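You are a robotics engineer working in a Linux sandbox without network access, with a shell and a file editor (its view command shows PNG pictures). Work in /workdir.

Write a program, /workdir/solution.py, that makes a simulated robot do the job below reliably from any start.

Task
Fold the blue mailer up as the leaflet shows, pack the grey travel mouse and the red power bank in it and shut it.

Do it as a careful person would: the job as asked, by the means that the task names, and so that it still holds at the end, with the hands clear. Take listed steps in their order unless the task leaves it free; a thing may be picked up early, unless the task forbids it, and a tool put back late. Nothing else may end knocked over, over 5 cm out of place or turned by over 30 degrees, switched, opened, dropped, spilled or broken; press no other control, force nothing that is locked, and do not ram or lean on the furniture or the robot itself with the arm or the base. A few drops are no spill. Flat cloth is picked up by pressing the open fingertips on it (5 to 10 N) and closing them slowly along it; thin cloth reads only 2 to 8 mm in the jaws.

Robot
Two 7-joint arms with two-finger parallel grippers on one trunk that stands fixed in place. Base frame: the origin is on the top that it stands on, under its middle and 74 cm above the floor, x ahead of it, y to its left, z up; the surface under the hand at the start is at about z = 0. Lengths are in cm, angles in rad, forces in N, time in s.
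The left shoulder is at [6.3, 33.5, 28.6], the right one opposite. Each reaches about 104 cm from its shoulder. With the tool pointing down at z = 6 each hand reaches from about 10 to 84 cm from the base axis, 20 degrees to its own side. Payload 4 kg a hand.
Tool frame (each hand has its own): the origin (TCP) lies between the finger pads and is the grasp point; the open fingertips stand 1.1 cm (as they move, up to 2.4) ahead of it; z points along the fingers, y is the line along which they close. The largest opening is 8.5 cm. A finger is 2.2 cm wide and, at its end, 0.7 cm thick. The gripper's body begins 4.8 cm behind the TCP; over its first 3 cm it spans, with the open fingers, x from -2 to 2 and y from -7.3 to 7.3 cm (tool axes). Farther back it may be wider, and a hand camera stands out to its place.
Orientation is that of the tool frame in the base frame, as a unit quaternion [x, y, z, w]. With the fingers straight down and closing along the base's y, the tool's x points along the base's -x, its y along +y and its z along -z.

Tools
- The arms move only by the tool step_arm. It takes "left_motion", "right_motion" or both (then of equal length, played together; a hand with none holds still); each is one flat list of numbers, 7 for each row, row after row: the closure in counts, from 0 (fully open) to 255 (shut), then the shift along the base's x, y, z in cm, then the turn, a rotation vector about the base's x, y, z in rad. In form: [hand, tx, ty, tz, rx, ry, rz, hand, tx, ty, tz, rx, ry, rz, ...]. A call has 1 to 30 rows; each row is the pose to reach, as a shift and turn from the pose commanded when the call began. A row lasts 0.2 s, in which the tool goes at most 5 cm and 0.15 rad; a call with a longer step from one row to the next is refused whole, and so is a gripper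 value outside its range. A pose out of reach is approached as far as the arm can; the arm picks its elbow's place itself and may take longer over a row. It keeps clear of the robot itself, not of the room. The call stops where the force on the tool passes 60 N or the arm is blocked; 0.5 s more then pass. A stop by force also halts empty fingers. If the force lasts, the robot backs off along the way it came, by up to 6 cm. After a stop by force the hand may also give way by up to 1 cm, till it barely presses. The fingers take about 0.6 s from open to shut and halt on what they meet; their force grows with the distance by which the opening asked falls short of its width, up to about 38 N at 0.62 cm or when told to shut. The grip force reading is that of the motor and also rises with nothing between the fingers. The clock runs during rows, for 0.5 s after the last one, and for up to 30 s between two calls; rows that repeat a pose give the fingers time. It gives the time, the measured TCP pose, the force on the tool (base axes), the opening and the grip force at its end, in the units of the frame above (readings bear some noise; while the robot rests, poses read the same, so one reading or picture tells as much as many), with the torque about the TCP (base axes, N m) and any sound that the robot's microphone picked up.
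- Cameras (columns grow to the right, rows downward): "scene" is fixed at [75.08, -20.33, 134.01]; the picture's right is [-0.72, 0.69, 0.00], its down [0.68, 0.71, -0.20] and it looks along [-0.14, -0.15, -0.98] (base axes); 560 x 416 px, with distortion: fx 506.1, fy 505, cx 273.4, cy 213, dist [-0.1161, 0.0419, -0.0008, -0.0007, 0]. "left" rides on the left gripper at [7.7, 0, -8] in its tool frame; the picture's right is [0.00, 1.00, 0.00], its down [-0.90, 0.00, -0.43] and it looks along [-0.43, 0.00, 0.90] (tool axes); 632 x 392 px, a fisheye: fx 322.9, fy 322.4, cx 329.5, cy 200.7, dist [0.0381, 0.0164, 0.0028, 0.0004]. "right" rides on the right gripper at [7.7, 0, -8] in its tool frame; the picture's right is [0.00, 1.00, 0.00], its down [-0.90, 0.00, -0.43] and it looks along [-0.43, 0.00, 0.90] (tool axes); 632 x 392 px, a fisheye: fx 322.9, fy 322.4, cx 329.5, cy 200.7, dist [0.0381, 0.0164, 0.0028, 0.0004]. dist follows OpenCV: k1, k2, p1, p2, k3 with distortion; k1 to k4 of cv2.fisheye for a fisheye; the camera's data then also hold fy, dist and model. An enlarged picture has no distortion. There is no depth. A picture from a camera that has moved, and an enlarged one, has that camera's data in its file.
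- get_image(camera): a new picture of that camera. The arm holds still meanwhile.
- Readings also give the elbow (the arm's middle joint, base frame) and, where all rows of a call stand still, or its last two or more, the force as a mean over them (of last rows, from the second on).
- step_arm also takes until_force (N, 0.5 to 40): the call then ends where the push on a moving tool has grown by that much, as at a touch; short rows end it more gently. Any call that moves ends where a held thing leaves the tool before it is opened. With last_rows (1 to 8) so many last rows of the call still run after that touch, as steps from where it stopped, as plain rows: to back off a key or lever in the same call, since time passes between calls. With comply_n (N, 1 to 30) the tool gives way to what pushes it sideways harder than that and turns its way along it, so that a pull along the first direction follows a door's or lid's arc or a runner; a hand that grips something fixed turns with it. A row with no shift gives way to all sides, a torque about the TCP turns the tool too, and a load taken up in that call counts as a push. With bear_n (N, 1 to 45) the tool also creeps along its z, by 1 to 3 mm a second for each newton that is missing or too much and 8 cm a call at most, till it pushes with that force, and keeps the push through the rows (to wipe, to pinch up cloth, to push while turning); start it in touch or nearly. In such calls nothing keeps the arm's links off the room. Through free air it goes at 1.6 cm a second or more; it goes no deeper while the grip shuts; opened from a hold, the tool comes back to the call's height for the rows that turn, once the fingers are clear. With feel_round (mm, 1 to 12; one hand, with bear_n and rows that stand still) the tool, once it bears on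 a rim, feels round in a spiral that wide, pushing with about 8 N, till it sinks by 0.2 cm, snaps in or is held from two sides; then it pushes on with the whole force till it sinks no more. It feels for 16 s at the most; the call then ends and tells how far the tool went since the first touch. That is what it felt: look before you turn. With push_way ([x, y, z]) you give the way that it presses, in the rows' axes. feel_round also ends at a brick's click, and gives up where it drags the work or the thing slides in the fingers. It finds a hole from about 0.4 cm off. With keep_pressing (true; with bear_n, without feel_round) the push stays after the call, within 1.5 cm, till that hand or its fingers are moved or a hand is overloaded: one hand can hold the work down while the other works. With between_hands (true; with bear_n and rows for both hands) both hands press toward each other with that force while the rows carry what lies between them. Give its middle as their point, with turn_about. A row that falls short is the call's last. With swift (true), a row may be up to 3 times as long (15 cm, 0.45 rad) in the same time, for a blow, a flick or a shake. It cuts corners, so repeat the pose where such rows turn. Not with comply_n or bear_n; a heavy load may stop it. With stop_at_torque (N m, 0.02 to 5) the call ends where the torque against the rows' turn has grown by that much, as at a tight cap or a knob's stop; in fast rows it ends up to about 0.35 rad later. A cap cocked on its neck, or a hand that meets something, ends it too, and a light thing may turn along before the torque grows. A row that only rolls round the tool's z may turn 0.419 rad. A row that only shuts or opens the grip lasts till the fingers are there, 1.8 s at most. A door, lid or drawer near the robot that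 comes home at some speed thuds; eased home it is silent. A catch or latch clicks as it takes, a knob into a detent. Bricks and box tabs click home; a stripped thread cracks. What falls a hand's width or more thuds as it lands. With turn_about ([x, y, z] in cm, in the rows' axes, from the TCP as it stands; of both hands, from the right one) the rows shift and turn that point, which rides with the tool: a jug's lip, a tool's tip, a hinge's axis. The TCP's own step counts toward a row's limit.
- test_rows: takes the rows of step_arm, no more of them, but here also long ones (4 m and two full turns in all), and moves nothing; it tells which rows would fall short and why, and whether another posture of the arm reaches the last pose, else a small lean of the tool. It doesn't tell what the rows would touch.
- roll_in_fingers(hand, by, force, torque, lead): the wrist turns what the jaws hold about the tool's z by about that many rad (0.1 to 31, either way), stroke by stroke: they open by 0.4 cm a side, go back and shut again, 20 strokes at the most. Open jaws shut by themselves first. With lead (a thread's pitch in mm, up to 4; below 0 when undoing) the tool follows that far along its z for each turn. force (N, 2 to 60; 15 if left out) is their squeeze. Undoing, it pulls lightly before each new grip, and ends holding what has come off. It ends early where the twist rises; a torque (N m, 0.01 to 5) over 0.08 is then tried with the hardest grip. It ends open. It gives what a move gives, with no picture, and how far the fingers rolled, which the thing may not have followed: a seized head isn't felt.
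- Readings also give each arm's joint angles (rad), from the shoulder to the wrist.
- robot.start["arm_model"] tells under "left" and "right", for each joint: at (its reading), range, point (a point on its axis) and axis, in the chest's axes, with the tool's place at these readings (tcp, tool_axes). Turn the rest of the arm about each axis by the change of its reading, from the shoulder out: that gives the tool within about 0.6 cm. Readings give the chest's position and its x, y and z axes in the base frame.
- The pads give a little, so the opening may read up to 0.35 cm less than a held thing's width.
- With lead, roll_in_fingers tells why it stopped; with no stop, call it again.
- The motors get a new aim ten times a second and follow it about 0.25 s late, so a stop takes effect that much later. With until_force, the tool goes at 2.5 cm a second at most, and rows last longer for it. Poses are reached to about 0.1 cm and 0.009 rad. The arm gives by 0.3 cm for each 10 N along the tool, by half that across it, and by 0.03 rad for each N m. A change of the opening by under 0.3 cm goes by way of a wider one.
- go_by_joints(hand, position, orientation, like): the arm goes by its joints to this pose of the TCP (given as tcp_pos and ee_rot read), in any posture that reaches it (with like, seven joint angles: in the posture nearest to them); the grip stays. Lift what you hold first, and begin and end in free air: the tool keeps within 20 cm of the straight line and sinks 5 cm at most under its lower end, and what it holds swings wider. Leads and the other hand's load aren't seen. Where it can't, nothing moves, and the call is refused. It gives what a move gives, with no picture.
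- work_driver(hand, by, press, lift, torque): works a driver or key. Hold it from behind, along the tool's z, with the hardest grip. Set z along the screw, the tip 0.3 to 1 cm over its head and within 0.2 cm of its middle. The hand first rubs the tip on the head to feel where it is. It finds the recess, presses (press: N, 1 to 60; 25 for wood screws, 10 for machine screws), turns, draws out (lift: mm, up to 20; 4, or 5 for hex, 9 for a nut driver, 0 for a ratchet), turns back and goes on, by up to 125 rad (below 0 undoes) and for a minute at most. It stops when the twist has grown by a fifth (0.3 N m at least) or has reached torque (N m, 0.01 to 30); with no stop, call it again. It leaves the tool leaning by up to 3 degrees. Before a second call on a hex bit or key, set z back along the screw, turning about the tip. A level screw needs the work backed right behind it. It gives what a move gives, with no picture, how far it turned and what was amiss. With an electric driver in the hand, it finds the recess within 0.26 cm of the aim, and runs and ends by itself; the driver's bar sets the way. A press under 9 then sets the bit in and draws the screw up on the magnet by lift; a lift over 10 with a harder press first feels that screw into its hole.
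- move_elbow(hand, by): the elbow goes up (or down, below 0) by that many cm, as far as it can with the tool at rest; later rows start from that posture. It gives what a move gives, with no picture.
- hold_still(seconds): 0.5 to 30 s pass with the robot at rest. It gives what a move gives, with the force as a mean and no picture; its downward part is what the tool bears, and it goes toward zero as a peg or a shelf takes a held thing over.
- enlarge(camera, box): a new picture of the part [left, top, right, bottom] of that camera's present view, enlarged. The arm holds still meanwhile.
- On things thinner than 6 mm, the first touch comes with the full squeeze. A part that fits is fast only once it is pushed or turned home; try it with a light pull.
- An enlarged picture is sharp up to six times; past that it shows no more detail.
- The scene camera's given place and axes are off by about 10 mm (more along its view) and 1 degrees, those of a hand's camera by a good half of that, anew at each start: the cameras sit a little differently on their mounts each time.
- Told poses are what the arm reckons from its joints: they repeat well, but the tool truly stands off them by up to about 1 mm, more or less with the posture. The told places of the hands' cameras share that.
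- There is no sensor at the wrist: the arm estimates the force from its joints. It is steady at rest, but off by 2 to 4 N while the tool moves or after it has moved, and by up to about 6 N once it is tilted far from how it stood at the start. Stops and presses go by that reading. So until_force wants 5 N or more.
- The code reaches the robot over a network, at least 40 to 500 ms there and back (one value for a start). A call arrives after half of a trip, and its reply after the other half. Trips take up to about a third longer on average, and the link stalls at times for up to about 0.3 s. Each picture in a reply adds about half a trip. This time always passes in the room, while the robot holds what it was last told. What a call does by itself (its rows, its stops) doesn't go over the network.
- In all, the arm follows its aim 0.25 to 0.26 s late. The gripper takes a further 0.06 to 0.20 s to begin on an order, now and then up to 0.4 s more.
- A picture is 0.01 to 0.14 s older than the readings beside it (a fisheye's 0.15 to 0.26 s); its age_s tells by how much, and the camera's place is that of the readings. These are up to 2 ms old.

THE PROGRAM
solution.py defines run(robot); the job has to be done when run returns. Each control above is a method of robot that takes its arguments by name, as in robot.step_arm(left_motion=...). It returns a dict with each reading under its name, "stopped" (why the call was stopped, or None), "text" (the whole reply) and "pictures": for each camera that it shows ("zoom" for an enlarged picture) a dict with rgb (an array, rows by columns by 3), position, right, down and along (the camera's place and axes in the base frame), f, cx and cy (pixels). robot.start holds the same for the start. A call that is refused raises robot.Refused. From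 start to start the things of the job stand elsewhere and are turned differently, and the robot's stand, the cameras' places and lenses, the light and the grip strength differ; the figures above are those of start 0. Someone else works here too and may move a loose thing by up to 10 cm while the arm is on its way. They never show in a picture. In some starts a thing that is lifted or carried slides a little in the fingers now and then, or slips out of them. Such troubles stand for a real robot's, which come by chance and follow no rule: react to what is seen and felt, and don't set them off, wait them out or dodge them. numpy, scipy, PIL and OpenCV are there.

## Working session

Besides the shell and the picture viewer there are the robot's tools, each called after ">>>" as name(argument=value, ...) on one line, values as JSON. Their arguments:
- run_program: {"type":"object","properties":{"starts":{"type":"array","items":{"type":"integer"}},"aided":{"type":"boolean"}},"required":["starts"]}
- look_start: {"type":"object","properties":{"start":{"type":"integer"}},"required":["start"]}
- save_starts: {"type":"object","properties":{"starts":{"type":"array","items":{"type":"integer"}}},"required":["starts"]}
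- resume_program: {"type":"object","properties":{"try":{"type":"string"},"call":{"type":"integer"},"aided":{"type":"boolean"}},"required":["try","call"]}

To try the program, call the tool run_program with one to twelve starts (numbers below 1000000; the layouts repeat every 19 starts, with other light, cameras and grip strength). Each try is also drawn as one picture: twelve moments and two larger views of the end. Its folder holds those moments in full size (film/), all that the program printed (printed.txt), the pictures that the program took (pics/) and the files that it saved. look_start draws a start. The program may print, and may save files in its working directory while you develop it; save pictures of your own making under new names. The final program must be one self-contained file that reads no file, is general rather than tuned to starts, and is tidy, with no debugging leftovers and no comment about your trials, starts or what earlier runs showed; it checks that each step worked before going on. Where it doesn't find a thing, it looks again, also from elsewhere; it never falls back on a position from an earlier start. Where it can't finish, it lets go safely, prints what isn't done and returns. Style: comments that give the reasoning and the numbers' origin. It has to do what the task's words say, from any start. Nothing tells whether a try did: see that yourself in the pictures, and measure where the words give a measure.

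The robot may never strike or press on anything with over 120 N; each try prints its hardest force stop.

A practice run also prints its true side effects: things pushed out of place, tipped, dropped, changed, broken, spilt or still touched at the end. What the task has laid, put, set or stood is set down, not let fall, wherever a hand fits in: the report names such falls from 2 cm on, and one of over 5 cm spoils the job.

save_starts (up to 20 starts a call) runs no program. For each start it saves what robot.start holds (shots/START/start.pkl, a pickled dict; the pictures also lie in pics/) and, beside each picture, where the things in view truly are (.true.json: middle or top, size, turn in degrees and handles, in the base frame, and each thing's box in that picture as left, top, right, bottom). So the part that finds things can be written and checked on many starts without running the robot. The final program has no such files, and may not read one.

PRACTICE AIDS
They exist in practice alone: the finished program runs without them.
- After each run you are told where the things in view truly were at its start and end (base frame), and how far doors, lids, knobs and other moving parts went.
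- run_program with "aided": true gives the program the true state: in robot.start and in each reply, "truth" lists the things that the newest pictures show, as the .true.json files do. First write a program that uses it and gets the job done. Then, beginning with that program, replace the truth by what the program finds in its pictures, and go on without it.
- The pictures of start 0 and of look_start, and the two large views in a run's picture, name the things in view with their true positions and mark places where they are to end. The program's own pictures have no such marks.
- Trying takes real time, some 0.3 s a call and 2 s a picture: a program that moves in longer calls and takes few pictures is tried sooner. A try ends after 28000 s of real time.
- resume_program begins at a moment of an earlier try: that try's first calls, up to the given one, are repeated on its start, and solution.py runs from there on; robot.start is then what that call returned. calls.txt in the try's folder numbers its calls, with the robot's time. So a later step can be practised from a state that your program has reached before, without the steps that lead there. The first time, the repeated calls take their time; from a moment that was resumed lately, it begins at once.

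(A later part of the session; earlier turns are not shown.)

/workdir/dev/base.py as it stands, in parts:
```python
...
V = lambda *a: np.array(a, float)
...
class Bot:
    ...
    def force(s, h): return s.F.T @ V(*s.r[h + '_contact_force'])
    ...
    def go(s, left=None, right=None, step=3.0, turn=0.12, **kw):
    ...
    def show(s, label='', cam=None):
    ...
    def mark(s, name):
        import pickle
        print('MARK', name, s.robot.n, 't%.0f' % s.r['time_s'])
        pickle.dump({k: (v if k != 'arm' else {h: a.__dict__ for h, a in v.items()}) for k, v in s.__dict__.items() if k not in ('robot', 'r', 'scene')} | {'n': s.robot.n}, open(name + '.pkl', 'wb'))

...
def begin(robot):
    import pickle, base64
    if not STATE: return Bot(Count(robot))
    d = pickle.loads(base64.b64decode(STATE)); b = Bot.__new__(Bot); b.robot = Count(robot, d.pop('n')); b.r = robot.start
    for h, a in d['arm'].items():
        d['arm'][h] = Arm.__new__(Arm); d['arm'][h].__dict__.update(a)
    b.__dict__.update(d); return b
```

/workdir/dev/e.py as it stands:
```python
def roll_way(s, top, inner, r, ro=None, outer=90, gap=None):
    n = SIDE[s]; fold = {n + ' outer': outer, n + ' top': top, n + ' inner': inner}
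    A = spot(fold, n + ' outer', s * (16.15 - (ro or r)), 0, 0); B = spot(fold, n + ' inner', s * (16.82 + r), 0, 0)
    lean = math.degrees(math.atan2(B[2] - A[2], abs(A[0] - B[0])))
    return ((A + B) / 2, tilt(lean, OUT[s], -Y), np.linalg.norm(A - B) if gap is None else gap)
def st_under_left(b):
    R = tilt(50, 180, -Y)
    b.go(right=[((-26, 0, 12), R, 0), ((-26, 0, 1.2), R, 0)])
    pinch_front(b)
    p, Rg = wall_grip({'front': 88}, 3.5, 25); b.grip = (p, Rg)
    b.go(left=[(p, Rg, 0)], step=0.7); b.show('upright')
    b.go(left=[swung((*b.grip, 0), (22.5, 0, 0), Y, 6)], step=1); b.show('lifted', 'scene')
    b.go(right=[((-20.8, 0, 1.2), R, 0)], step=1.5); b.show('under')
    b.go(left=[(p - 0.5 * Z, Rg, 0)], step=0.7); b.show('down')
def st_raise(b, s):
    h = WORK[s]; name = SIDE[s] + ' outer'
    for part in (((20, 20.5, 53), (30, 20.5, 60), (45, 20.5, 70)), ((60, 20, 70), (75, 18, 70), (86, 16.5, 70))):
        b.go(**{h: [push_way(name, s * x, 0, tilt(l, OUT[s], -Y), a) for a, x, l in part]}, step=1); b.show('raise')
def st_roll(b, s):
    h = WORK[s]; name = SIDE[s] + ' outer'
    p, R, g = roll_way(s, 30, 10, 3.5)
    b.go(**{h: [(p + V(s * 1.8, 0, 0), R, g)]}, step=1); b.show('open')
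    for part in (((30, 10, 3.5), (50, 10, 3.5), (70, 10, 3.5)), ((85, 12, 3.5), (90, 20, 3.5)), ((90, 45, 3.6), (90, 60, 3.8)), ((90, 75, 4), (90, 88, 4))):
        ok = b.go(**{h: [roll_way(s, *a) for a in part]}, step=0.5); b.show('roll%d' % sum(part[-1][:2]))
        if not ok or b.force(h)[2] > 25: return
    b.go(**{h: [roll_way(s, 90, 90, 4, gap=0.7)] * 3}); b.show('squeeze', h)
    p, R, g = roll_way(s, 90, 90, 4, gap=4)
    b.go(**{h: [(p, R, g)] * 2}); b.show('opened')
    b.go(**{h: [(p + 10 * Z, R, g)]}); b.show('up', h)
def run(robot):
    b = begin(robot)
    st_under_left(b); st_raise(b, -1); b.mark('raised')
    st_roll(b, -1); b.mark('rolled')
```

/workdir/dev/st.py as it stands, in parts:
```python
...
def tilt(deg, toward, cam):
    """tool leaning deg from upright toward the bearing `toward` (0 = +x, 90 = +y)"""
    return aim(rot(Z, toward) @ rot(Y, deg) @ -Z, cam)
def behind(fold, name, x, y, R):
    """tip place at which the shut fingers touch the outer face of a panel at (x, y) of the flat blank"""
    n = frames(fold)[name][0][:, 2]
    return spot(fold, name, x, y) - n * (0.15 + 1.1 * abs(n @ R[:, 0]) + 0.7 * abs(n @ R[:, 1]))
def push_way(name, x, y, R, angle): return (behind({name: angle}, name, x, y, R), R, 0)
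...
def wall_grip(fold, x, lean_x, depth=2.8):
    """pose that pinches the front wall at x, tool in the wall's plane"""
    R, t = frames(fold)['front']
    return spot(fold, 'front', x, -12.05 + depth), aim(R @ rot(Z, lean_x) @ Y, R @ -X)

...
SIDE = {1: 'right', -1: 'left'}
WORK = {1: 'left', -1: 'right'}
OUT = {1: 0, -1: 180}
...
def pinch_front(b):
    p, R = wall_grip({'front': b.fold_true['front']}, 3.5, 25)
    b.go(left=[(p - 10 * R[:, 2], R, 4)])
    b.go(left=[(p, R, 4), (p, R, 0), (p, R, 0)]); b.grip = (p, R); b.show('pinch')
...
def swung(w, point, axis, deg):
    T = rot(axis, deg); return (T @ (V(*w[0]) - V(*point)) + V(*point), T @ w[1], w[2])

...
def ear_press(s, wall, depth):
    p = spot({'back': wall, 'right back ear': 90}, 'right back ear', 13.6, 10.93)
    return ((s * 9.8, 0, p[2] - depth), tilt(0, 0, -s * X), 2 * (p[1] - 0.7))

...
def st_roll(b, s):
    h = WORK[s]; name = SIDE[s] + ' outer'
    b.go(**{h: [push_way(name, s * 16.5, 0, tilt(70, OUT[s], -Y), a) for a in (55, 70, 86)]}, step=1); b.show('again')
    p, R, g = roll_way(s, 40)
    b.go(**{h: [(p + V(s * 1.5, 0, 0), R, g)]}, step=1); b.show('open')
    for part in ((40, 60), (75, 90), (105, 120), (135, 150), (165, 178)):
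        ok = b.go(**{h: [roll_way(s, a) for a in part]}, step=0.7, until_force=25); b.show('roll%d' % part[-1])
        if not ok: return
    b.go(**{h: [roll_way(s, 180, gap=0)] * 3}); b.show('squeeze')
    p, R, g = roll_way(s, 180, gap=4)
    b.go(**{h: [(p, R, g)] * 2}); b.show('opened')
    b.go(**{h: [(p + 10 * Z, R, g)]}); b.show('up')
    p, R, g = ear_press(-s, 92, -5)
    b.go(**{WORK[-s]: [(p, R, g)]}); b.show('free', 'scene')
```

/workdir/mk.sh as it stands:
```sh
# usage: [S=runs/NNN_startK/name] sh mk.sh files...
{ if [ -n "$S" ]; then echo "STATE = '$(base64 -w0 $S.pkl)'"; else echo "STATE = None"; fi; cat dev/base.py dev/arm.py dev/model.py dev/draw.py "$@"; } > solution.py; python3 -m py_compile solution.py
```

>>> resume_program(try="025_start17", call=77, aided=true)

```text
start 17: the program ran to its end; ended at 211 s after 20 calls; force stops 0; side effects: lost box front is still touched; picture: runs/031_start17/film.png
truly, at the start (base frame, cm): blue mailer middle [49.7, -31.3, 0.2], turned 147.0 degrees; grey travel mouse middle [61.4, -70.6, 1.1], turned 25.0 degrees; blue mailer inside top [49.4, -31.7, 0.3], turned 147.0 degrees; red power bank middle [27.0, -33.6, 0.9], turned 0.0 degrees; leaflet middle [36.2, -74.2, 13.3], turned 137.0 degrees; blue mailer right front ear middle [44.3, -17.3, 0.2], turned to -0.0 degrees (shut 90.0, open 0.0); blue mailer left lid wing middle [49.2, -52.5, 0.2], turned to 0.0 degrees (shut 90.0, open 0.0); blue mailer front wall middle [54.6, -23.8, 0.2], turned to 0.0 degrees (shut 90.0, open 0.0); blue mailer tuck flap middle [35.3, -53.6, 0.2], turned to -0.0 degrees (shut 90.0, open 0.0); blue mailer lid middle [39.9, -46.4, 0.2], turned to -0.0 degrees (shut 90.0, open 0.0);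 blue mailer left back ear middle [55.0, -45.4, 0.2], turned to 0.0 degrees (shut 90.0, open 0.0); blue mailer right outer wall middle [38.7, -24.3, 0.2], turned to -0.0 degrees (shut 90.0, open 0.0); blue mailer right wall top middle [35.8, -22.4, 0.2], turned to 0.0 degrees (shut 90.0, open 0.0); blue mailer right inner wall middle [32.9, -20.6, 0.2], turned to 0.0 degrees (shut 90.0, open 0.0); blue mailer back wall middle [44.8, -39.0, 0.2], turned to -0.0 degrees (shut 90.0, open 0.0); blue mailer left front ear middle [64.7, -30.4, 0.2], turned to -0.0 degrees (shut 90.0, open 0.0)
truly, at the end (base frame, cm): blue mailer middle [46.5, -22.4, 0.2], turned 95.0 degrees; grey travel mouse middle [61.4, -70.6, 1.1], turned 25.0 degrees; blue mailer inside top [46.1, -22.5, 0.3], turned 95.0 degrees; red power bank middle [16.4, -31.9, 0.9], turned 20.0 degrees; blue mailer front wall middle [52.4, -21.9, 3.3], turned to 88.4 degrees (shut 90.0, open 0.0); blue mailer right front ear middle [49.0, -12.4, 3.2], turned to 83.6 degrees (shut 90.0, open 0.0); blue mailer right outer wall middle [45.4, -9.5, 0.2], turned to 0.5 degrees (shut 90.0, open 0.0); blue mailer left lid wing middle [36.3, -34.4, 11.1], turned to 0.0 degrees (shut 90.0, open 0.0); blue mailer left back ear middle [42.4, -32.9, 4.0], turned to 76.5 degrees (shut 90.0, open 0.0); blue mailer right back ear middle [40.8, -13.1, 4.0], turned to 82.5 degrees (shut 90.0, open 0.0); blue mailer left front ear middle [50.9, -32.7, 3.2], turned to 64.6 degrees (shut 90.0, open 0.0); blue mailer left inner wall middle [47.8, -38.1, 3.5], turned to 72.0 degrees (shut 90.0, open 0.0); blue mailer right wall top middle [45.1, -6.0, 0.2], turned to 1.0 degrees (shut 90.0, open 0.0); blue mailer back wall middle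 [39.2, -23.1, 3.0], turned to 64.3 degrees (shut 90.0, open 0.0); blue mailer lid middle [35.4, -23.4, 11.0], turned to -0.1 degrees (shut 90.0, open 0.0); blue mailer left outer wall middle [47.6, -35.4, 0.2], turned to 0.0 degrees (shut 90.0, open 0.0)
truly, parts that move: blue mailer right front ear turns from 90 (shut) to 0 (open) degrees: -0 at the start, -0 to 83.8 on the way, 83.6 at the end; blue mailer left lid wing turns from 90 (shut) to 0 (open) degrees: 0 at the start, 0 to 0 on the way, 0 at the end; blue mailer front wall turns from 90 (shut) to 0 (open) degrees: 0 at the start, 0 to 88.5 on the way, 88.4 at the end; blue mailer tuck flap turns from 90 (shut) to 0 (open) degrees: -0 at the start, -0 to -0 on the way, -0 at the end; blue mailer lid turns from 90 (shut) to 0 (open) degrees: -0 at the start, -0.1 to 0.5 on the way, -0.1 at the end; blue mailer left back ear turns from 90 (shut) to 0 (open) degrees: 0 at the start, 0 to 84.1 on the way, 76.5 at the end; blue mailer right outer wall turns from 90 (shut) to 0 (open) degrees: -0 at the start, -0 to 4.2 on the way, 0.5 at the end; blue mailer right wall top turns from 90 (shut) to 0 (open) degrees: 0 at the start, 0 to 1.1 on the way, 1 at the end
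  elbow n -29.70555587764686
pinch: lfe=66 |M -0.2,-0.1,0.2 y+0 t0 |L 3.5,-7.4,3.1 F1,-3,-0 g0.3 s17 q42,-20,71,55 |R -25.9,0.1,1.2 F-1,1,-0 g0.0 s-37 q69,-0,79,40
  elbow n -29.70555587764686
upright: fw=88 |M -0.2,-0.1,0.2 y+0 t0 |L 3.6,-6.1,3.4 F-0,-4,1 g0.3 s11 q74,-15,36,57
  elbow n -29.691413742023126
lifted: fw=82 row=4 |M -0.1,-0.1,2.0 y+0 t8 |L 4.0,-6.0,5.4 F-2,-4,-0 g0.3 s17 q80,-18,30,64
under: low=2 |M -0.1,-0.1,1.9 y+0 t8 |R -20.7,0.1,1.1 F-2,3,-0 g0.0 s-37 q79,-2,71,38
down: fw=88 liw=7 low=11 lwt=8 row=1 |M -0.2,-0.1,0.2 y+0 t0 |L 3.5,-6.1,3.4 F3,-3,8 g0.3 s11 q74,-17,36,59
  elbow n -31.268261864069128
raise: liw=12 lwt=53 |M -0.3,-0.1,0.2 y+0 t0 |R -17.9,0.1,7.1 F-3,3,-2 g0.0 s-45 q72,-9,85,38
  elbow n -29.854048301696032
raise: lfe=68 liw=9 low=8 lwt=120 |M -0.3,-0.2,0.2 y+0 t0 |R -10.7,0.1,6.7 F-3,2,1 g0.0 s-46 q84,-11,73,39
MARK raised 87 t198
open: lfe=71 liw=136 low=-0 lwt=-0 |M -1.3,0.1,0.2 y+1 t0 |L 2.5,-5.8,3.4 F-14,-3,1 g0.3 s11 q74,-17,35,58 |R -8.7,0.2,7.9 F22,2,30 g6.8 s-46 q88,-12,70,38
roll80: lbe=78 lfe=76 liw=116 lwt=40 |M -0.6,-0.2,0.2 y+1 t0 |L 3.1,-6.2,3.4 F-2,-2,3 g0.3 s11 q74,-17,35,58 |R -7.7,0.1,5.2 F3,2,2 g6.1 s-36 q100,-8,52,31
roll110: lfe=74 liw=88 |M -0.5,-0.3,0.2 y+1 t0 |R -7.9,0.1,4.2 F0,1,1 g4.8 s-27 q106,-3,42,21
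roll150: lbe=77 lfe=77 liw=72 lwt=36 |M -0.4,-0.4,0.2 y+0 t0 |R -8.5,0.1,2.9 F-0,1,1 g2.9 s-15 q111,5,34,5
roll178:  |M -0.3,-0.3,0.2 y+0 t0 |R -9.4,0.0,2.4 F-0,0,0 g1.1 s-7 q112,12,32,-8
squeeze:  |M -0.4,-0.3,0.2 y+0 t0 |R -9.4,0.0,2.4 F0,0,1 g0.6 s-7 q112,12,32,-8
opened: lfe=65 |M -0.3,-0.3,0.2 y+0 t0 |R -9.4,0.1,2.4 F-0,0,1 g4.1 s-7 q112,12,32,-8
up:  |M -0.3,-0.3,0.2 y+0 t0 |R -9.4,0.1,12.5 F-0,1,0 g4.1 s-7 q107,8,48,-5
MARK rolled 97 t210
```

```bash
cd /workdir && grep -v "elbow n" runs/025_start17/printed.txt | cut -c1-170; echo; grep -v "elbow n" runs/026_start17/printed.txt | cut -c1-170
```

```text
  >> right hand out of reach, approached as far as the arm can: row 5 (row 5: joint 6 at its end (1 is at the shoulder); short by 2.0 cm and 0.087 rad)
pinch:  |M 0.1,-0.1,0.2 y+0 t0 |L 3.5,-6.8,3.4 F-1,-3,-1 g0.3 s11 q87,-28,29,47 |R -24.6,5.7,23.3 F0,1,0 g0.0 s-43 q34,1,117,32
let go: bw=69 |M 0.0,-0.0,0.2 y+0 t0 |L 7.8,-9.0,12.1 F-0,-2,0 g4.0 s15 q58,-17,64,57
MARK turned 51 t112
hold:  |M -0.2,-0.1,0.2 y+0 t0 |L 2.0,-0.7,0.7 F5,-1,14 g4.1 s15 q86,-16,20,58
back165: bw=63 lbe=165 |M -0.2,-0.2,0.2 y+0 t0 |R -6.3,4.7,2.7 F-2,0,1 g0.0 s-39 q107,-6,46,34
rel: lbe=84 |M -0.2,-0.2,0.2 y+0 t0 |R -22.1,0.0,9.0 F-0,1,-0 g0.0 s-38 q78,-3,78,34
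front165: fw=68 lfe=159 |M -0.2,-0.2,0.2 y+0 t0 |R -6.3,-4.3,2.5 F-3,4,1 g0.0 s-40 q91,-7,54,29
rel: lfe=81 |M -0.2,-0.2,0.2 y+0 t0 |R -22.1,0.0,9.0 F0,0,-1 g0.0 s-38 q78,-3,78,34
MARK ears1 64 t144
hold:  |M 0.0,0.0,0.2 y+0 t0 |L 22.2,-0.4,16.0 F-2,-2,-1 g4.0 s13 q107,-23,34,75 |R -2.2,-0.5,0.7 F-4,6,24 g4.1 s-46 q109,32,36,73
back165: rbe=162 |M 0.0,0.0,0.2 y+0 t0 |L 6.3,4.8,2.8 F1,-7,0 g0.0 s22 q114,-130,26,95
rel: rbe=83 |M 0.0,0.0,0.2 y+0 t0 |L 22.1,-0.1,9.0 F-1,-3,1 g0.0 s26 q121,-85,23,67
front165: rfe=164 |M 0.0,0.0,0.2 y+0 t0 |L 6.3,-4.6,2.6 F2,-2,1 g0.0 s32 q99,-87,14,61
rel: fw=65 rfe=84 |M 0.0,0.0,0.2 y+0 t0 |L 22.0,-0.1,9.0 F0,-2,0 g0.0 s26 q121,-85,22,66
  STOP stopped in row 3 (right hand): the held thing left the tool; the commanded pose is now the measured one
MARK ears2 77 t177

pinch:  |M 0.0,0.0,0.2 y+0 t0 |L 3.5,-7.3,3.1 F-0,-3,2 g0.3 s17 q41,-20,72,54 |R -25.9,0.1,1.1 F-1,2,-0 g0.0 s-37 q69,-0,79,40
lifted: fw=60 row=4 |M 0.2,-0.1,2.8 y+0 t10 |L 4.1,-7.3,5.7 F-2,-3,3 g0.3 s21 q52,-24,65,63
under:  |M 0.2,-0.1,2.7 y+0 t10 |R -20.7,0.1,1.2 F-1,2,0 g0.0 s-38 q79,-2,70,38
let go: fw=65 liw=2 low=3 lwt=2 row=2 |M 1.0,-0.2,1.1 y+0 t4 |L 7.7,-11.1,11.3 F-1,-4,0 g4.0 s17 q35,-19,83,53
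MARK under 89 t196
hold: liw=5 low=10 lwt=6 |M -0.1,0.0,0.2 y+0 t0 |L 4.0,-0.7,0.7 F8,3,17 g4.1 s15 q91,-18,18,63
raise: low=40 |M -0.1,0.0,0.2 y+0 t0 |R -17.9,0.0,7.1 F-1,2,-1 g0.0 s-45 q73,-9,84,38
raise: lbe=88 lfe=88 liw=2 low=87 lwt=2 |M -0.1,0.0,0.2 y+0 t0 |R -10.5,0.1,6.7 F-3,1,-1 g0.0 s-46 q85,-12,71,38
MARK raised 93 t207
open: lbe=96 lfe=96 liw=5 low=93 lwt=6 |M -0.1,0.0,0.2 y+0 t0 |R -10.0,0.1,6.5 F-4,1,1 g7.0 s-46 q87,-12,69,39
roll60: lbe=114 lfe=116 liw=13 low=100 lwt=19 |M -0.1,0.0,0.2 y+0 t0 |R -8.3,0.0,6.1 F-4,2,3 g6.5 s-43 q94,-11,60,36
roll90: lbe=117 lfe=118 liw=16 lwt=49 |M -0.1,0.0,0.2 y+0 t0 |R -7.9,0.1,5.2 F-1,1,5 g5.6 s-35 q101,-8,50,30
roll120: fw=63 liw=52 lwt=37 |M -0.1,0.0,0.2 y+0 t0 |R -7.8,0.0,5.1 F1,4,21 g4.5 s-27 q106,-5,43,22
roll150: liw=62 low=102 lwt=31 |M -0.1,0.0,0.2 y+0 t0 |R -7.5,0.0,5.7 F16,9,49 g3.1 s-18 q109,-0,39,10
  STOP stopped in row 3 (right hand): the force on the tool passed its limit at 68 N (the readings are from after the stop); the commanded pose is now the measured one
roll178: row=0 |M 0.0,0.0,0.2 y+0 t0 |R -7.8,-0.0,6.5 F-4,3,13 g1.6 s-16 q109,1,39,7
  STOP stopped in row 3 (right hand): the force on the tool passed its limit at 76 N (the readings are from after the stop); the commanded pose is now the measured one
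squeeze: lbe=120 liw=40 lwt=40 |M 0.0,0.0,0.2 y+0 t0 |R -7.7,-0.1,6.9 F-0,3,9 g0.0 s-11 q110,6,39,-3
opened: bw=58 lbe=96 lfe=87 liw=82 low=86 lwt=17 |M -0.0,-0.1,0.2 y+0 t0 |R -8.9,-0.2,3.9 F8,4,23 g4.6 s-8 q112,11,33,-8
MARK rolled 101 t219
```

```bash
cd /workdir && python3 - <<'E'
s=open('dev/e.py').read()
a=s.index('def st_under_left'); z=s.index('def st_roll')
s=s[:a]+'''def st_under_left(b):
    R = tilt(50, 180, -Y)
    b.go(right=[((-5, -0.5, 12), tilt(28, 180, X), 4)])
    b.go(right=[((-26, 0, 14), R, 0), ((-26, 0, 1.2), R, 0)])
    pinch_front(b); p, Rg = b.grip
    b.go(left=[swung((*b.grip, 0), (22.5, 0, 0), Y, 6)], step=1); b.show('lifted', 'scene')
    b.go(right=[((-20.8, 0, 1.2), R, 0)], step=1.5); b.show('under')
    b.go(left=[(p - 0.5 * Z, Rg, 0)], step=0.7); b.show('down')
def st_raise(b, s):
    h = WORK[s]; name = SIDE[s] + ' outer'
    b.go(**{h: [push_way(name, s * x, 0, tilt(l, OUT[s], -Y), a) for a, x, l in ((20, 20.5, 53), (30, 19, 60), (45, 18, 70), (65, 17, 70))]}, step=1); b.show('raise')
    p, Rg = wall_grip({'front': 88}, 3.5, 25); b.grip = (p, Rg)
    b.go(left=[(p - 0.5 * Z, Rg, 0)], step=0.7); b.show('upright')
    b.go(**{h: [push_way(name, s * 16.5, 0, tilt(70, OUT[s], -Y), a) for a in (75, 86)]}, step=1); b.show('raise')
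'''+s[z:]
open('dev/e.py','w').write(s)
E
S=runs/025_start17/ears2 sh mk.sh dev/st.py dev/e.py
```

```text
(no output)
```

>>> resume_program(try="025_start17", call=77, aided=true)

```text
start 17: the program ran to its end; ended at 206 s after 15 calls; force stops 0; side effects: lost box front is still touched; lost box left side is still touched; lost box left inner is still touched; picture: runs/032_start17/film.png
truly, at the start (base frame, cm): blue mailer middle [49.7, -31.3, 0.2], turned 147.0 degrees; grey travel mouse middle [61.4, -70.6, 1.1], turned 25.0 degrees; blue mailer inside top [49.4, -31.7, 0.3], turned 147.0 degrees; red power bank middle [27.0, -33.6, 0.9], turned 0.0 degrees; leaflet middle [36.2, -74.2, 13.3], turned 137.0 degrees; blue mailer right front ear middle [44.3, -17.3, 0.2], turned to -0.0 degrees (shut 90.0, open 0.0); blue mailer left lid wing middle [49.2, -52.5, 0.2], turned to 0.0 degrees (shut 90.0, open 0.0); blue mailer front wall middle [54.6, -23.8, 0.2], turned to 0.0 degrees (shut 90.0, open 0.0); blue mailer tuck flap middle [35.3, -53.6, 0.2], turned to -0.0 degrees (shut 90.0, open 0.0); blue mailer lid middle [39.9, -46.4, 0.2], turned to -0.0 degrees (shut 90.0, open 0.0); blue mailer left back ear middle [55.0, -45.4, 0.2], turned to 0.0 degrees (shut 90.0, open 0.0); blue mailer right outer wall middle [38.7, -24.3, 0.2], turned to -0.0 degrees (shut 90.0, open 0.0); blue mailer right wall top middle [35.8, -22.4, 0.2], turned to 0.0 degrees (shut 90.0, open 0.0); blue mailer right inner wall middle [32.9, -20.6, 0.2], turned to 0.0 degrees (shut 90.0, open 0.0); blue mailer back wall middle [44.8, -39.0, 0.2], turned to -0.0 degrees (shut 90.0, open 0.0); blue mailer left front ear middle [64.7, -30.4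, 0.2], turned to -0.0 degrees (shut 90.0, open 0.0)
truly, at the end (base frame, cm): blue mailer middle [46.4, -22.0, 0.2], turned 95.0 degrees; grey travel mouse middle [61.4, -70.6, 1.1], turned 25.0 degrees; blue mailer inside top [46.0, -22.0, 0.3], turned 95.0 degrees; red power bank middle [16.4, -31.9, 0.9], turned 20.0 degrees; blue mailer left wall top middle [47.2, -31.7, 6.8], turned to 19.7 degrees (shut 90.0, open 0.0); blue mailer left inner wall middle [47.0, -29.0, 5.3], turned to 104.9 degrees (shut 90.0, open 0.0); blue mailer left outer wall middle [47.2, -31.8, 3.3], turned to 89.9 degrees (shut 90.0, open 0.0); blue mailer left front ear middle [50.5, -31.2, 3.2], turned to 89.6 degrees (shut 90.0, open 0.0); blue mailer front wall middle [52.4, -21.5, 3.3], turned to 88.6 degrees (shut 90.0, open 0.0); blue mailer left back ear middle [42.3, -31.9, 4.0], turned to 90.3 degrees (shut 90.0, open 0.0); blue mailer right front ear middle [49.0, -12.0, 3.2], turned to 83.7 degrees (shut 90.0, open 0.0); blue mailer right outer wall middle [45.4, -9.0, 0.2], turned to 0.6 degrees (shut 90.0, open 0.0); blue mailer back wall middle [39.1, -22.6, 3.0], turned to 62.5 degrees (shut 90.0, open 0.0); blue mailer left lid wing middle [35.9, -33.9, 10.9], turned to 0.0 degrees (shut 90.0, open 0.0); blue mailer right back ear middle [40.7, -12.6, 4.0], turned to 82.6 degrees (shut 90.0, open 0.0); blue mailer right wall top middle [45.1, -5.6, 0.2], turned to 1.1 degrees (shut 90.0, open 0.0)
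truly, parts that move: blue mailer right front ear turns from 90 (shut) to 0 (open) degrees: -0 at the start, -0 to 83.8 on the way, 83.7 at the end; blue mailer left lid wing turns from 90 (shut) to 0 (open) degrees: 0 at the start, 0 to 0 on the way, 0 at the end; blue mailer front wall turns from 90 (shut) to 0 (open) degrees: 0 at the start, 0 to 88.6 on the way, 88.6 at the end; blue mailer tuck flap turns from 90 (shut) to 0 (open) degrees: -0 at the start, -0 to -0 on the way, -0 at the end; blue mailer lid turns from 90 (shut) to 0 (open) degrees: -0 at the start, -0 to 0.5 on the way, 0.5 at the end; blue mailer left back ear turns from 90 (shut) to 0 (open) degrees: 0 at the start, 0 to 98.5 on the way, 90.3 at the end; blue mailer right outer wall turns from 90 (shut) to 0 (open) degrees: -0 at the start, -0 to 3.3 on the way, 0.6 at the end; blue mailer right wall top turns from 90 (shut) to 0 (open) degrees: 0 at the start, 0 to 1.3 on the way, 1.1 at the end
  elbow n -29.705555877646862
pinch:  |M -0.0,-0.1,0.2 y+0 t0 |L 3.5,-7.4,3.1 F-1,-3,2 g0.3 s17 q42,-20,72,54 |R -25.9,0.1,1.2 F-1,2,-0 g0.0 s-37 q69,-0,79,39
  elbow n -29.705555877646862
lifted: fw=61 row=3 |M 0.2,-0.0,2.0 y+0 t8 |L 4.0,-7.3,5.1 F-1,-5,0 g0.3 s20 q50,-23,66,61
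  elbow n -29.210581130816276
under:  |M 0.2,-0.0,2.0 y+0 t8 |R -20.8,0.1,1.2 F-1,1,-0 g0.0 s-39 q79,-1,71,37
  elbow n -29.210581130816276
down: fw=65 liw=6 low=12 lwt=6 row=1 |M 0.1,-0.1,0.2 y+0 t0 |L 3.5,-7.4,3.2 F2,-2,9 g0.3 s17 q41,-20,72,55
  elbow n -30.617723625377504
raise: liw=3 low=61 lwt=4 |M 0.2,-0.2,0.2 y+0 t0 |R -13.4,0.1,6.3 F-3,2,-1 g0.0 s-46 q80,-10,77,39
  elbow n -30.617723625377504
upright: fw=89 lfe=87 low=63 |M -0.1,-0.3,0.2 y+0 t0 |L 3.3,-6.3,3.5 F-0,-4,5 g0.3 s12 q75,-15,35,58
  elbow n -30.052038200428267
raise: lbe=87 lfe=89 low=85 |M -0.0,-0.2,0.2 y+0 t0 |R -10.7,0.1,6.7 F-3,2,-1 g0.0 s-46 q84,-11,73,38
MARK raised 88 t199
  elbow n -29.917687912002826
open: lbe=91 liw=6 low=90 lwt=7 |M -0.0,-0.2,0.2 y+0 t0 |R -10.5,0.1,6.4 F-3,3,-0 g7.4 s-47 q85,-10,70,38
roll80: lbe=98 liw=23 lwt=55 |M 0.1,-0.2,0.2 y+0 t0 |R -8.0,-0.0,5.3 F-3,2,4 g6.2 s-37 q99,-7,52,30
roll110: lbe=94 lfe=91 liw=78 lwt=34 |M 0.1,-0.2,0.2 y+0 t0 |R -7.8,-0.0,4.4 F-1,2,7 g4.7 s-28 q105,-3,42,21
roll150: lbe=90 liw=105 lwt=20 |M 0.1,-0.2,0.2 y+0 t0 |R -8.1,0.0,4.4 F3,9,34 g3.5 s-16 q110,4,36,6
MARK rolled 92 t206
```

```bash
cd /workdir
cp dev/e.py dev/e32.py
python3 - <<'E'
s=open('dev/e.py').read()
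a=s.index('def st_under_left')
s=s[:a]+'''def st_roll(b, s):
    h = WORK[s]; name = SIDE[s] + ' outer'
    b.go(**{WORK[-s]: [ear_press(-s, 85, 0.9)] * 2}, step=0.3); b.show('w85')
    R = tilt(70, OUT[s], -Y); low = lambda a: (behind({name: a}, name, s * 13, 0, R) + (0.7 * s * X), R, 0)
    up = lambda w, g: (w[0] + abs(R[:, 1] @ Z) / (R[:, 1] @ Z) * R[:, 1] * g / 2, R, g)
    b.go(**{h: [((s * 18, 0, 6), R, 0), ((s * 19, 0, 7.3), R, 7.4)]}, step=1.5); b.show('open')
    p, R, g = roll_way(s, 30, 10, 3.5)
    b.go(**{h: [(p + V(s * 3, 0, 0), R, g)]}, step=1); b.show('near')
    for part in (((30, 10, 3.5), (50, 10, 3.5), (70, 10, 3.5)), ((85, 12, 3.5), (90, 20, 3.5)), ((90, 45, 3.6), (90, 60, 3.8)), ((90, 75, 4), (90, 88, 4))):
        ok = b.go(**{h: [roll_way(s, *a) for a in part]}, step=0.5); b.show('roll%d' % sum(part[-1][:2]))
        if not ok or b.force(h)[2] > 25: return
    b.go(**{h: [roll_way(s, 90, 90, 4, gap=0.7)] * 3}); b.show('squeeze', h)
    p, R, g = roll_way(s, 90, 90, 4, gap=4)
    b.go(**{h: [(p, R, g)] * 2}); b.show('opened')
    b.go(**{h: [(p + 10 * Z, R, g)]}); b.show('up', h)
    p, R, g = ear_press(-s, 85, -5)
    b.go(**{WORK[-s]: [(p, R, g)]}); b.show('free', 'scene')
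def run(robot):
    b = begin(robot)
    st_roll(b, -1); b.mark('rolled')
'''
open('dev/e.py','w').write(s)
E
S=runs/027_start17/stood sh mk.sh dev/st.py dev/e.py
```

```text
(no output)
```

>>> resume_program(try="027_start17", call=98, aided=true)

```text
start 17: the program ran to its end; ended at 239 s after 14 calls; force stops 0; side effects: none; picture: runs/033_start17/film.png
truly, at the start (base frame, cm): blue mailer middle [49.7, -31.3, 0.2], turned 147.0 degrees; grey travel mouse middle [61.4, -70.6, 1.1], turned 25.0 degrees; blue mailer inside top [49.4, -31.7, 0.3], turned 147.0 degrees; red power bank middle [27.0, -33.6, 0.9], turned 0.0 degrees; leaflet middle [36.2, -74.2, 13.3], turned 137.0 degrees; blue mailer right front ear middle [44.3, -17.3, 0.2], turned to -0.0 degrees (shut 90.0, open 0.0); blue mailer left lid wing middle [49.2, -52.5, 0.2], turned to 0.0 degrees (shut 90.0, open 0.0); blue mailer front wall middle [54.6, -23.8, 0.2], turned to 0.0 degrees (shut 90.0, open 0.0); blue mailer tuck flap middle [35.3, -53.6, 0.2], turned to -0.0 degrees (shut 90.0, open 0.0); blue mailer lid middle [39.9, -46.4, 0.2], turned to -0.0 degrees (shut 90.0, open 0.0); blue mailer left back ear middle [55.0, -45.4, 0.2], turned to 0.0 degrees (shut 90.0, open 0.0); blue mailer right outer wall middle [38.7, -24.3, 0.2], turned to -0.0 degrees (shut 90.0, open 0.0); blue mailer right wall top middle [35.8, -22.4, 0.2], turned to 0.0 degrees (shut 90.0, open 0.0); blue mailer right inner wall middle [32.9, -20.6, 0.2], turned to 0.0 degrees (shut 90.0, open 0.0); blue mailer back wall middle [44.8, -39.0, 0.2], turned to -0.0 degrees (shut 90.0, open 0.0); blue mailer left front ear middle [64.7, -30.4, 0.2], turned to -0.0 degrees (shut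 90.0, open 0.0)
truly, at the end (base frame, cm): blue mailer middle [45.5, -13.7, 0.2], turned 95.0 degrees; grey travel mouse middle [61.4, -70.6, 1.1], turned 25.0 degrees; blue mailer inside top [45.1, -13.7, 0.3], turned 95.0 degrees; red power bank middle [16.4, -31.9, 0.9], turned 20.0 degrees; blue mailer left inner wall middle [47.0, -30.8, 6.6], turned to 4.4 degrees (shut 90.0, open 0.0); blue mailer lid middle [35.9, -14.5, 11.6], turned to -1.1 degrees (shut 90.0, open 0.0); blue mailer left wall top middle [46.9, -29.1, 3.6], turned to 27.1 degrees (shut 90.0, open 0.0); blue mailer left lid wing middle [36.8, -25.5, 11.7], turned to 0.0 degrees (shut 90.0, open 0.0); blue mailer front wall middle [52.1, -13.1, 3.2], turned to 76.2 degrees (shut 90.0, open 0.0); blue mailer back wall middle [38.7, -14.3, 3.2], turned to 72.4 degrees (shut 90.0, open 0.0); blue mailer right front ear middle [48.7, -3.5, 3.7], turned to 83.6 degrees (shut 90.0, open 0.0); blue mailer right back ear middle [40.3, -4.2, 3.8], turned to 82.5 degrees (shut 90.0, open 0.0); blue mailer right lid wing middle [34.9, -3.5, 11.7], turned to 0.0 degrees (shut 90.0, open 0.0); blue mailer left front ear middle [50.5, -23.2, 3.7], turned to 80.5 degrees (shut 90.0, open 0.0); blue mailer left outer wall middle [46.6, -26.2, 1.7], turned to 29.8 degrees (shut 90.0, open 0.0); blue mailer left back ear middle [42.1, -23.8, 3.8], turned to 83.8 degrees (shut 90.0, open 0.0)
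truly, parts that move: blue mailer right front ear turns from 90 (shut) to 0 (open) degrees: -0 at the start, -0 to 109.7 on the way, 83.6 at the end; blue mailer left lid wing turns from 90 (shut) to 0 (open) degrees: 0 at the start, 0 to 0 on the way, 0 at the end; blue mailer front wall turns from 90 (shut) to 0 (open) degrees: 0 at the start, 0 to 92.2 on the way, 76.2 at the end; blue mailer tuck flap turns from 90 (shut) to 0 (open) degrees: -0 at the start, -0 to -0 on the way, -0 at the end; blue mailer lid turns from 90 (shut) to 0 (open) degrees: -0 at the start, -1.2 to -0 on the way, -1.1 at the end; blue mailer left back ear turns from 90 (shut) to 0 (open) degrees: 0 at the start, 0 to 85.9 on the way, 83.8 at the end; blue mailer right outer wall turns from 90 (shut) to 0 (open) degrees: -0 at the start, -0 to 0.2 on the way, -0 at the end; blue mailer right wall top turns from 90 (shut) to 0 (open) degrees: 0 at the start, 0 to 1.1 on the way, 1.1 at the end
  elbow n -30.12274887854693
w85: fw=90 lbe=84 lfe=86 |M 0.0,0.0,0.2 y+0 t0 |L 9.7,-0.2,4.9 F-1,-2,6 g3.2 s-2 q71,-4,58,40
  elbow n -30.752073913802953
open: bw=88 low=40 |M 0.0,0.0,0.2 y+0 t0 |R -18.9,0.0,7.3 F-2,2,-2 g7.5 s-44 q73,-10,84,39
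  elbow n -29.415642097360372
near: rbe=106 rfe=110 |M 2.1,0.1,0.2 y+0 t0 |R -11.7,0.1,6.4 F-3,1,1 g7.5 s-46 q85,-11,71,38
roll80: bw=74 fw=76 lfe=81 l=-1 rbe=83 rfe=84 |M 5.9,-0.0,0.2 y+0 t0 |L 9.8,-0.0,4.5 F1,-2,0 g3.1 s-2 q71,-4,57,40 |R -7.9,0.1,5.1 F-1,2,0 g6.1 s-36 q100,-8,50,30
roll110: low=43 |M 6.5,0.0,0.2 y+0 t0 |R -7.9,0.1,4.1 F-1,2,1 g4.8 s-27 q106,-5,41,21
roll150: liw=13 low=35 lwt=14 |M 7.2,0.1,0.2 y+0 t0 |R -8.6,0.0,3.0 F-1,2,5 g2.9 s-15 q111,3,34,4
roll178: bw=73 low=24 lwt=48 |M 6.1,0.1,0.2 y+0 t0 |R -9.4,-0.0,2.6 F-1,-1,3 g1.1 s-7 q112,11,32,-8
squeeze: liw=10 lwt=56 |M 6.1,0.1,0.2 y+0 t0 |R -9.4,0.1,2.5 F0,-1,3 g0.6 s-7 q112,11,32,-9
opened: liw=6 lwt=35 |M 7.5,0.1,0.2 y+0 t0 |R -9.4,0.1,2.5 F-0,-0,3 g4.0 s-7 q112,11,32,-9
up: liw=4 low=30 lwt=27 |M 7.4,0.2,0.2 y+0 t0 |R -9.5,0.1,12.5 F0,0,0 g4.0 s-7 q107,7,48,-6
free:  |M 7.4,0.2,0.2 y+0 t0 |L 9.9,-0.0,10.4 F-2,-0,0 g3.1 s-2 q68,-3,65,39
MARK rolled 112 t239
```

```bash
cd /workdir
python3 - <<'E'
s=open('dev/e.py').read()
a=s.index('def st_roll')
s=s[:a]+'''def st_roll(b, s):
    h = WORK[s]; name = SIDE[s] + ' outer'
    b.go(**{WORK[-s]: [ear_press(-s, 92, 1.0)] * 2}, step=0.3); b.show('w92')
    R = tilt(70, OUT[s], -Y)
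    b.go(**{h: [((s * 18, 0, 6), R, 0), ((s * 19, 0, 7.3), R, 7.4)]}, step=1.5); b.show('open')
    p, R, g = roll_way(s, 30, 10, 3.5)
    b.go(**{h: [(p + V(s * 3, 0, 0), R, g)]}, step=1); b.show('near')
    for part in (((30, 10, 3.5), (50, 10, 3.5), (70, 10, 3.5)), ((85, 12, 3.5), (90, 20, 3.5)), ((90, 45, 3.6), (90, 60, 3.8)), ((90, 75, 4), (90, 88, 4))):
        ok = b.go(**{h: [roll_way(s, *a) for a in part]}, step=0.5); b.show('roll%d' % sum(part[-1][:2]))
        if not ok or b.force(h)[2] > 25: return
    b.mark('rolled')
    st_palm(b, s)
def st_palm(b, s):
    h = WORK[s]; R = tilt(35, -90, -Y); W = lambda z, g: ((s * 9.5, 2.5, z), R, g)
    b.go(**{h: [W(3, 1.3)]}, step=0.5); b.show('lean')
    for z in (2, 1.6, 1.3, 1.0):
        b.go(**{h: [W(z, 1.3)] * 2}, step=0.3); b.show('palm%.1f' % z)
        if b.force(h)[2] > 25: break
    b.go(**{h: [W(z, 0.7)] * 3}); b.show('squeeze', h)
    b.go(**{h: [W(z + 1, 1.3), W(z + 1, 4)]}); b.show('opened')
    b.go(**{h: [W(12, 4)]}); b.show('up', h)
    p, R, g = ear_press(-s, 92, -5)
    b.go(**{WORK[-s]: [(p, R, g)]}); b.show('free', 'scene')
def run(robot):
    b = begin(robot)
    st_roll(b, -1); b.mark('done')
'''
open('dev/e.py','w').write(s)
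E
S=runs/027_start17/stood sh mk.sh dev/st.py dev/e.py
```

```text
(no output)
```

>>> resume_program(try="027_start17", call=98, aided=true)

```text
start 17: the program ran to its end; ended at 246 s after 19 calls; force stops 0; side effects: none; picture: runs/034_start17/film.png
truly, at the start (base frame, cm): blue mailer middle [49.7, -31.3, 0.2], turned 147.0 degrees; grey travel mouse middle [61.4, -70.6, 1.1], turned 25.0 degrees; blue mailer inside top [49.4, -31.7, 0.3], turned 147.0 degrees; red power bank middle [27.0, -33.6, 0.9], turned 0.0 degrees; leaflet middle [36.2, -74.2, 13.3], turned 137.0 degrees; blue mailer right front ear middle [44.3, -17.3, 0.2], turned to -0.0 degrees (shut 90.0, open 0.0); blue mailer left lid wing middle [49.2, -52.5, 0.2], turned to 0.0 degrees (shut 90.0, open 0.0); blue mailer front wall middle [54.6, -23.8, 0.2], turned to 0.0 degrees (shut 90.0, open 0.0); blue mailer tuck flap middle [35.3, -53.6, 0.2], turned to -0.0 degrees (shut 90.0, open 0.0); blue mailer lid middle [39.9, -46.4, 0.2], turned to -0.0 degrees (shut 90.0, open 0.0); blue mailer left back ear middle [55.0, -45.4, 0.2], turned to 0.0 degrees (shut 90.0, open 0.0); blue mailer right outer wall middle [38.7, -24.3, 0.2], turned to -0.0 degrees (shut 90.0, open 0.0); blue mailer right wall top middle [35.8, -22.4, 0.2], turned to 0.0 degrees (shut 90.0, open 0.0); blue mailer right inner wall middle [32.9, -20.6, 0.2], turned to 0.0 degrees (shut 90.0, open 0.0); blue mailer back wall middle [44.8, -39.0, 0.2], turned to -0.0 degrees (shut 90.0, open 0.0); blue mailer left front ear middle [64.7, -30.4, 0.2], turned to -0.0 degrees (shut 90.0, open 0.0)
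truly, at the end (base frame, cm): blue mailer middle [44.9, -12.5, 0.2], turned 99.0 degrees; grey travel mouse middle [61.4, -70.6, 1.1], turned 25.0 degrees; blue mailer inside top [44.5, -12.5, 0.3], turned 99.0 degrees; red power bank middle [16.4, -31.9, 0.9], turned 20.0 degrees; blue mailer left inner wall middle [47.6, -30.3, 5.1], turned to 8.6 degrees (shut 90.0, open 0.0); blue mailer front wall middle [51.5, -11.5, 3.2], turned to 75.8 degrees (shut 90.0, open 0.0); blue mailer lid middle [34.5, -14.1, 11.3], turned to -0.6 degrees (shut 90.0, open 0.0); blue mailer left lid wing middle [36.2, -25.0, 11.4], turned to 0.0 degrees (shut 90.0, open 0.0); blue mailer left wall top middle [47.4, -28.4, 2.2], turned to 31.8 degrees (shut 90.0, open 0.0); blue mailer back wall middle [37.9, -13.6, 3.1], turned to 67.9 degrees (shut 90.0, open 0.0); blue mailer right front ear middle [47.5, -2.2, 3.7], turned to 83.2 degrees (shut 90.0, open 0.0); blue mailer left back ear middle [41.8, -22.9, 3.9], turned to 83.6 degrees (shut 90.0, open 0.0); blue mailer right back ear middle [38.8, -3.4, 3.9], turned to 82.2 degrees (shut 90.0, open 0.0); blue mailer left outer wall middle [46.9, -25.2, 1.1], turned to 16.6 degrees (shut 90.0, open 0.0); blue mailer left front ear middle [50.5, -21.7, 3.7], turned to 80.3 degrees (shut 90.0, open 0.0); blue mailer right lid wing middle [32.8, -3.2, 11.4], turned to 0.0 degrees (shut 90.0, open 0.0)
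truly, parts that move: blue mailer right front ear turns from 90 (shut) to 0 (open) degrees: -0 at the start, -0 to 104.5 on the way, 83.2 at the end; blue mailer left lid wing turns from 90 (shut) to 0 (open) degrees: 0 at the start, 0 to 0 on the way, 0 at the end; blue mailer front wall turns from 90 (shut) to 0 (open) degrees: 0 at the start, 0 to 92.3 on the way, 75.8 at the end; blue mailer tuck flap turns from 90 (shut) to 0 (open) degrees: -0 at the start, -0 to -0 on the way, -0 at the end; blue mailer lid turns from 90 (shut) to 0 (open) degrees: -0 at the start, -0.8 to -0 on the way, -0.6 at the end; blue mailer left back ear turns from 90 (shut) to 0 (open) degrees: 0 at the start, 0 to 87.8 on the way, 83.6 at the end; blue mailer right outer wall turns from 90 (shut) to 0 (open) degrees: -0 at the start, -0.1 to 0.2 on the way, 0 at the end; blue mailer right wall top turns from 90 (shut) to 0 (open) degrees: 0 at the start, 0 to 1.1 on the way, 1.1 at the end
  elbow n -30.12274887854693
w92: rfe=85 |M 0.0,0.0,0.2 y+0 t0 |L 9.6,-0.4,4.8 F-0,-2,13 g1.9 s-2 q72,-4,57,40
  elbow n -30.766216049426678
open: bw=91 low=40 |M 0.0,0.0,0.2 y+0 t0 |R -19.0,0.1,7.3 F-2,2,-1 g7.4 s-44 q73,-10,84,39
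  elbow n -29.557063453597692
near: lbe=88 rbe=103 rfe=104 |M 1.8,0.2,0.2 y+1 t0 |L 9.7,-0.2,4.6 F1,-1,11 g1.9 s-2 q72,-4,57,40 |R -11.9,0.0,6.5 F-6,3,4 g7.4 s-46 q85,-11,71,38
roll80: bw=74 fw=76 lbe=84 lfe=81 l=-1 rbe=83 rfe=84 |M 5.9,0.3,0.2 y+1 t0 |L 9.8,-0.0,3.9 F-1,-2,1 g1.8 s-2 q72,-4,56,40 |R -7.8,0.1,5.1 F-1,2,-0 g6.2 s-36 q100,-8,50,31
roll110: low=43 |M 6.5,0.2,0.2 y+1 t0 |R -7.8,0.0,4.2 F0,1,1 g4.9 s-27 q106,-4,41,21
roll150: liw=14 low=35 lwt=16 |M 7.0,0.2,0.2 y+1 t0 |R -8.5,0.1,3.1 F-0,1,4 g2.7 s-15 q111,3,33,5
roll178: low=24 lwt=48 |M 6.0,0.1,0.2 y+0 t0 |R -9.4,0.0,2.5 F0,-1,3 g1.1 s-7 q112,11,32,-8
MARK rolled 105 t233
lean: bw=68 liw=15 low=14 |M 7.4,0.2,0.2 y+3 t0 |R -9.4,2.6,3.0 F-0,2,4 g1.4 s-10 q77,8,82,-6
palm2.0: low=5 lwt=58 |M 7.6,0.0,0.2 y+2 t0 |R -9.4,2.6,2.0 F-2,1,3 g1.3 s-10 q77,8,81,-6
palm1.6: low=1 lwt=61 |M 7.6,0.0,0.2 y+2 t0 |R -9.5,2.6,1.6 F-1,1,4 g1.3 s-10 q77,8,80,-6
palm1.3:  |M 7.6,0.0,0.2 y+2 t0 |R -9.4,2.5,1.4 F-1,3,8 g1.3 s-10 q77,8,80,-6
palm1.0:  |M 7.6,0.0,0.2 y+2 t0
squeeze: liw=23 lwt=58 |M 7.5,-0.3,0.2 y+2 t0 |R -9.3,2.4,1.4 F2,3,11 g0.9 s-10 q78,8,79,-5
opened: liw=11 low=10 lwt=39 |M 8.7,0.6,0.2 y+4 t0 |R -9.4,2.6,2.0 F-0,2,1 g4.0 s-10 q77,8,81,-6
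up: liw=9 low=17 lwt=32 |M 8.7,0.6,0.2 y+4 t0 |R -9.4,2.6,12.0 F-1,2,0 g4.0 s-9 q75,7,92,-5
free:  |M 8.7,0.6,0.2 y+4 t0 |L 9.8,-0.0,9.9 F-0,-3,-1 g1.8 s-2 q69,-3,64,39
MARK done 117 t246
```

```bash
cd /workdir && python3 - <<'E'
s=open('dev/e.py').read()
a=s.index("    R = tilt(70, OUT[s], -Y)\n"); z=s.index("    for part in (((30")
s=s[:a]+'''    b.go(**{h: [push_way(name, s * 16.5, 0, tilt(70, OUT[s], -Y), a) for a in (55, 70, 86)]}, step=1)
    p, R, g = roll_way(s, 30, 10, 3.5)
    b.go(**{h: [(p + V(s * 1.8, 0, 0), R, g)]}, step=1); b.show('open')
'''+s[z:]
open('dev/e.py','w').write(s)
E
S=runs/027_start17/stood sh mk.sh dev/st.py dev/e.py
```

```text
(no output)
```

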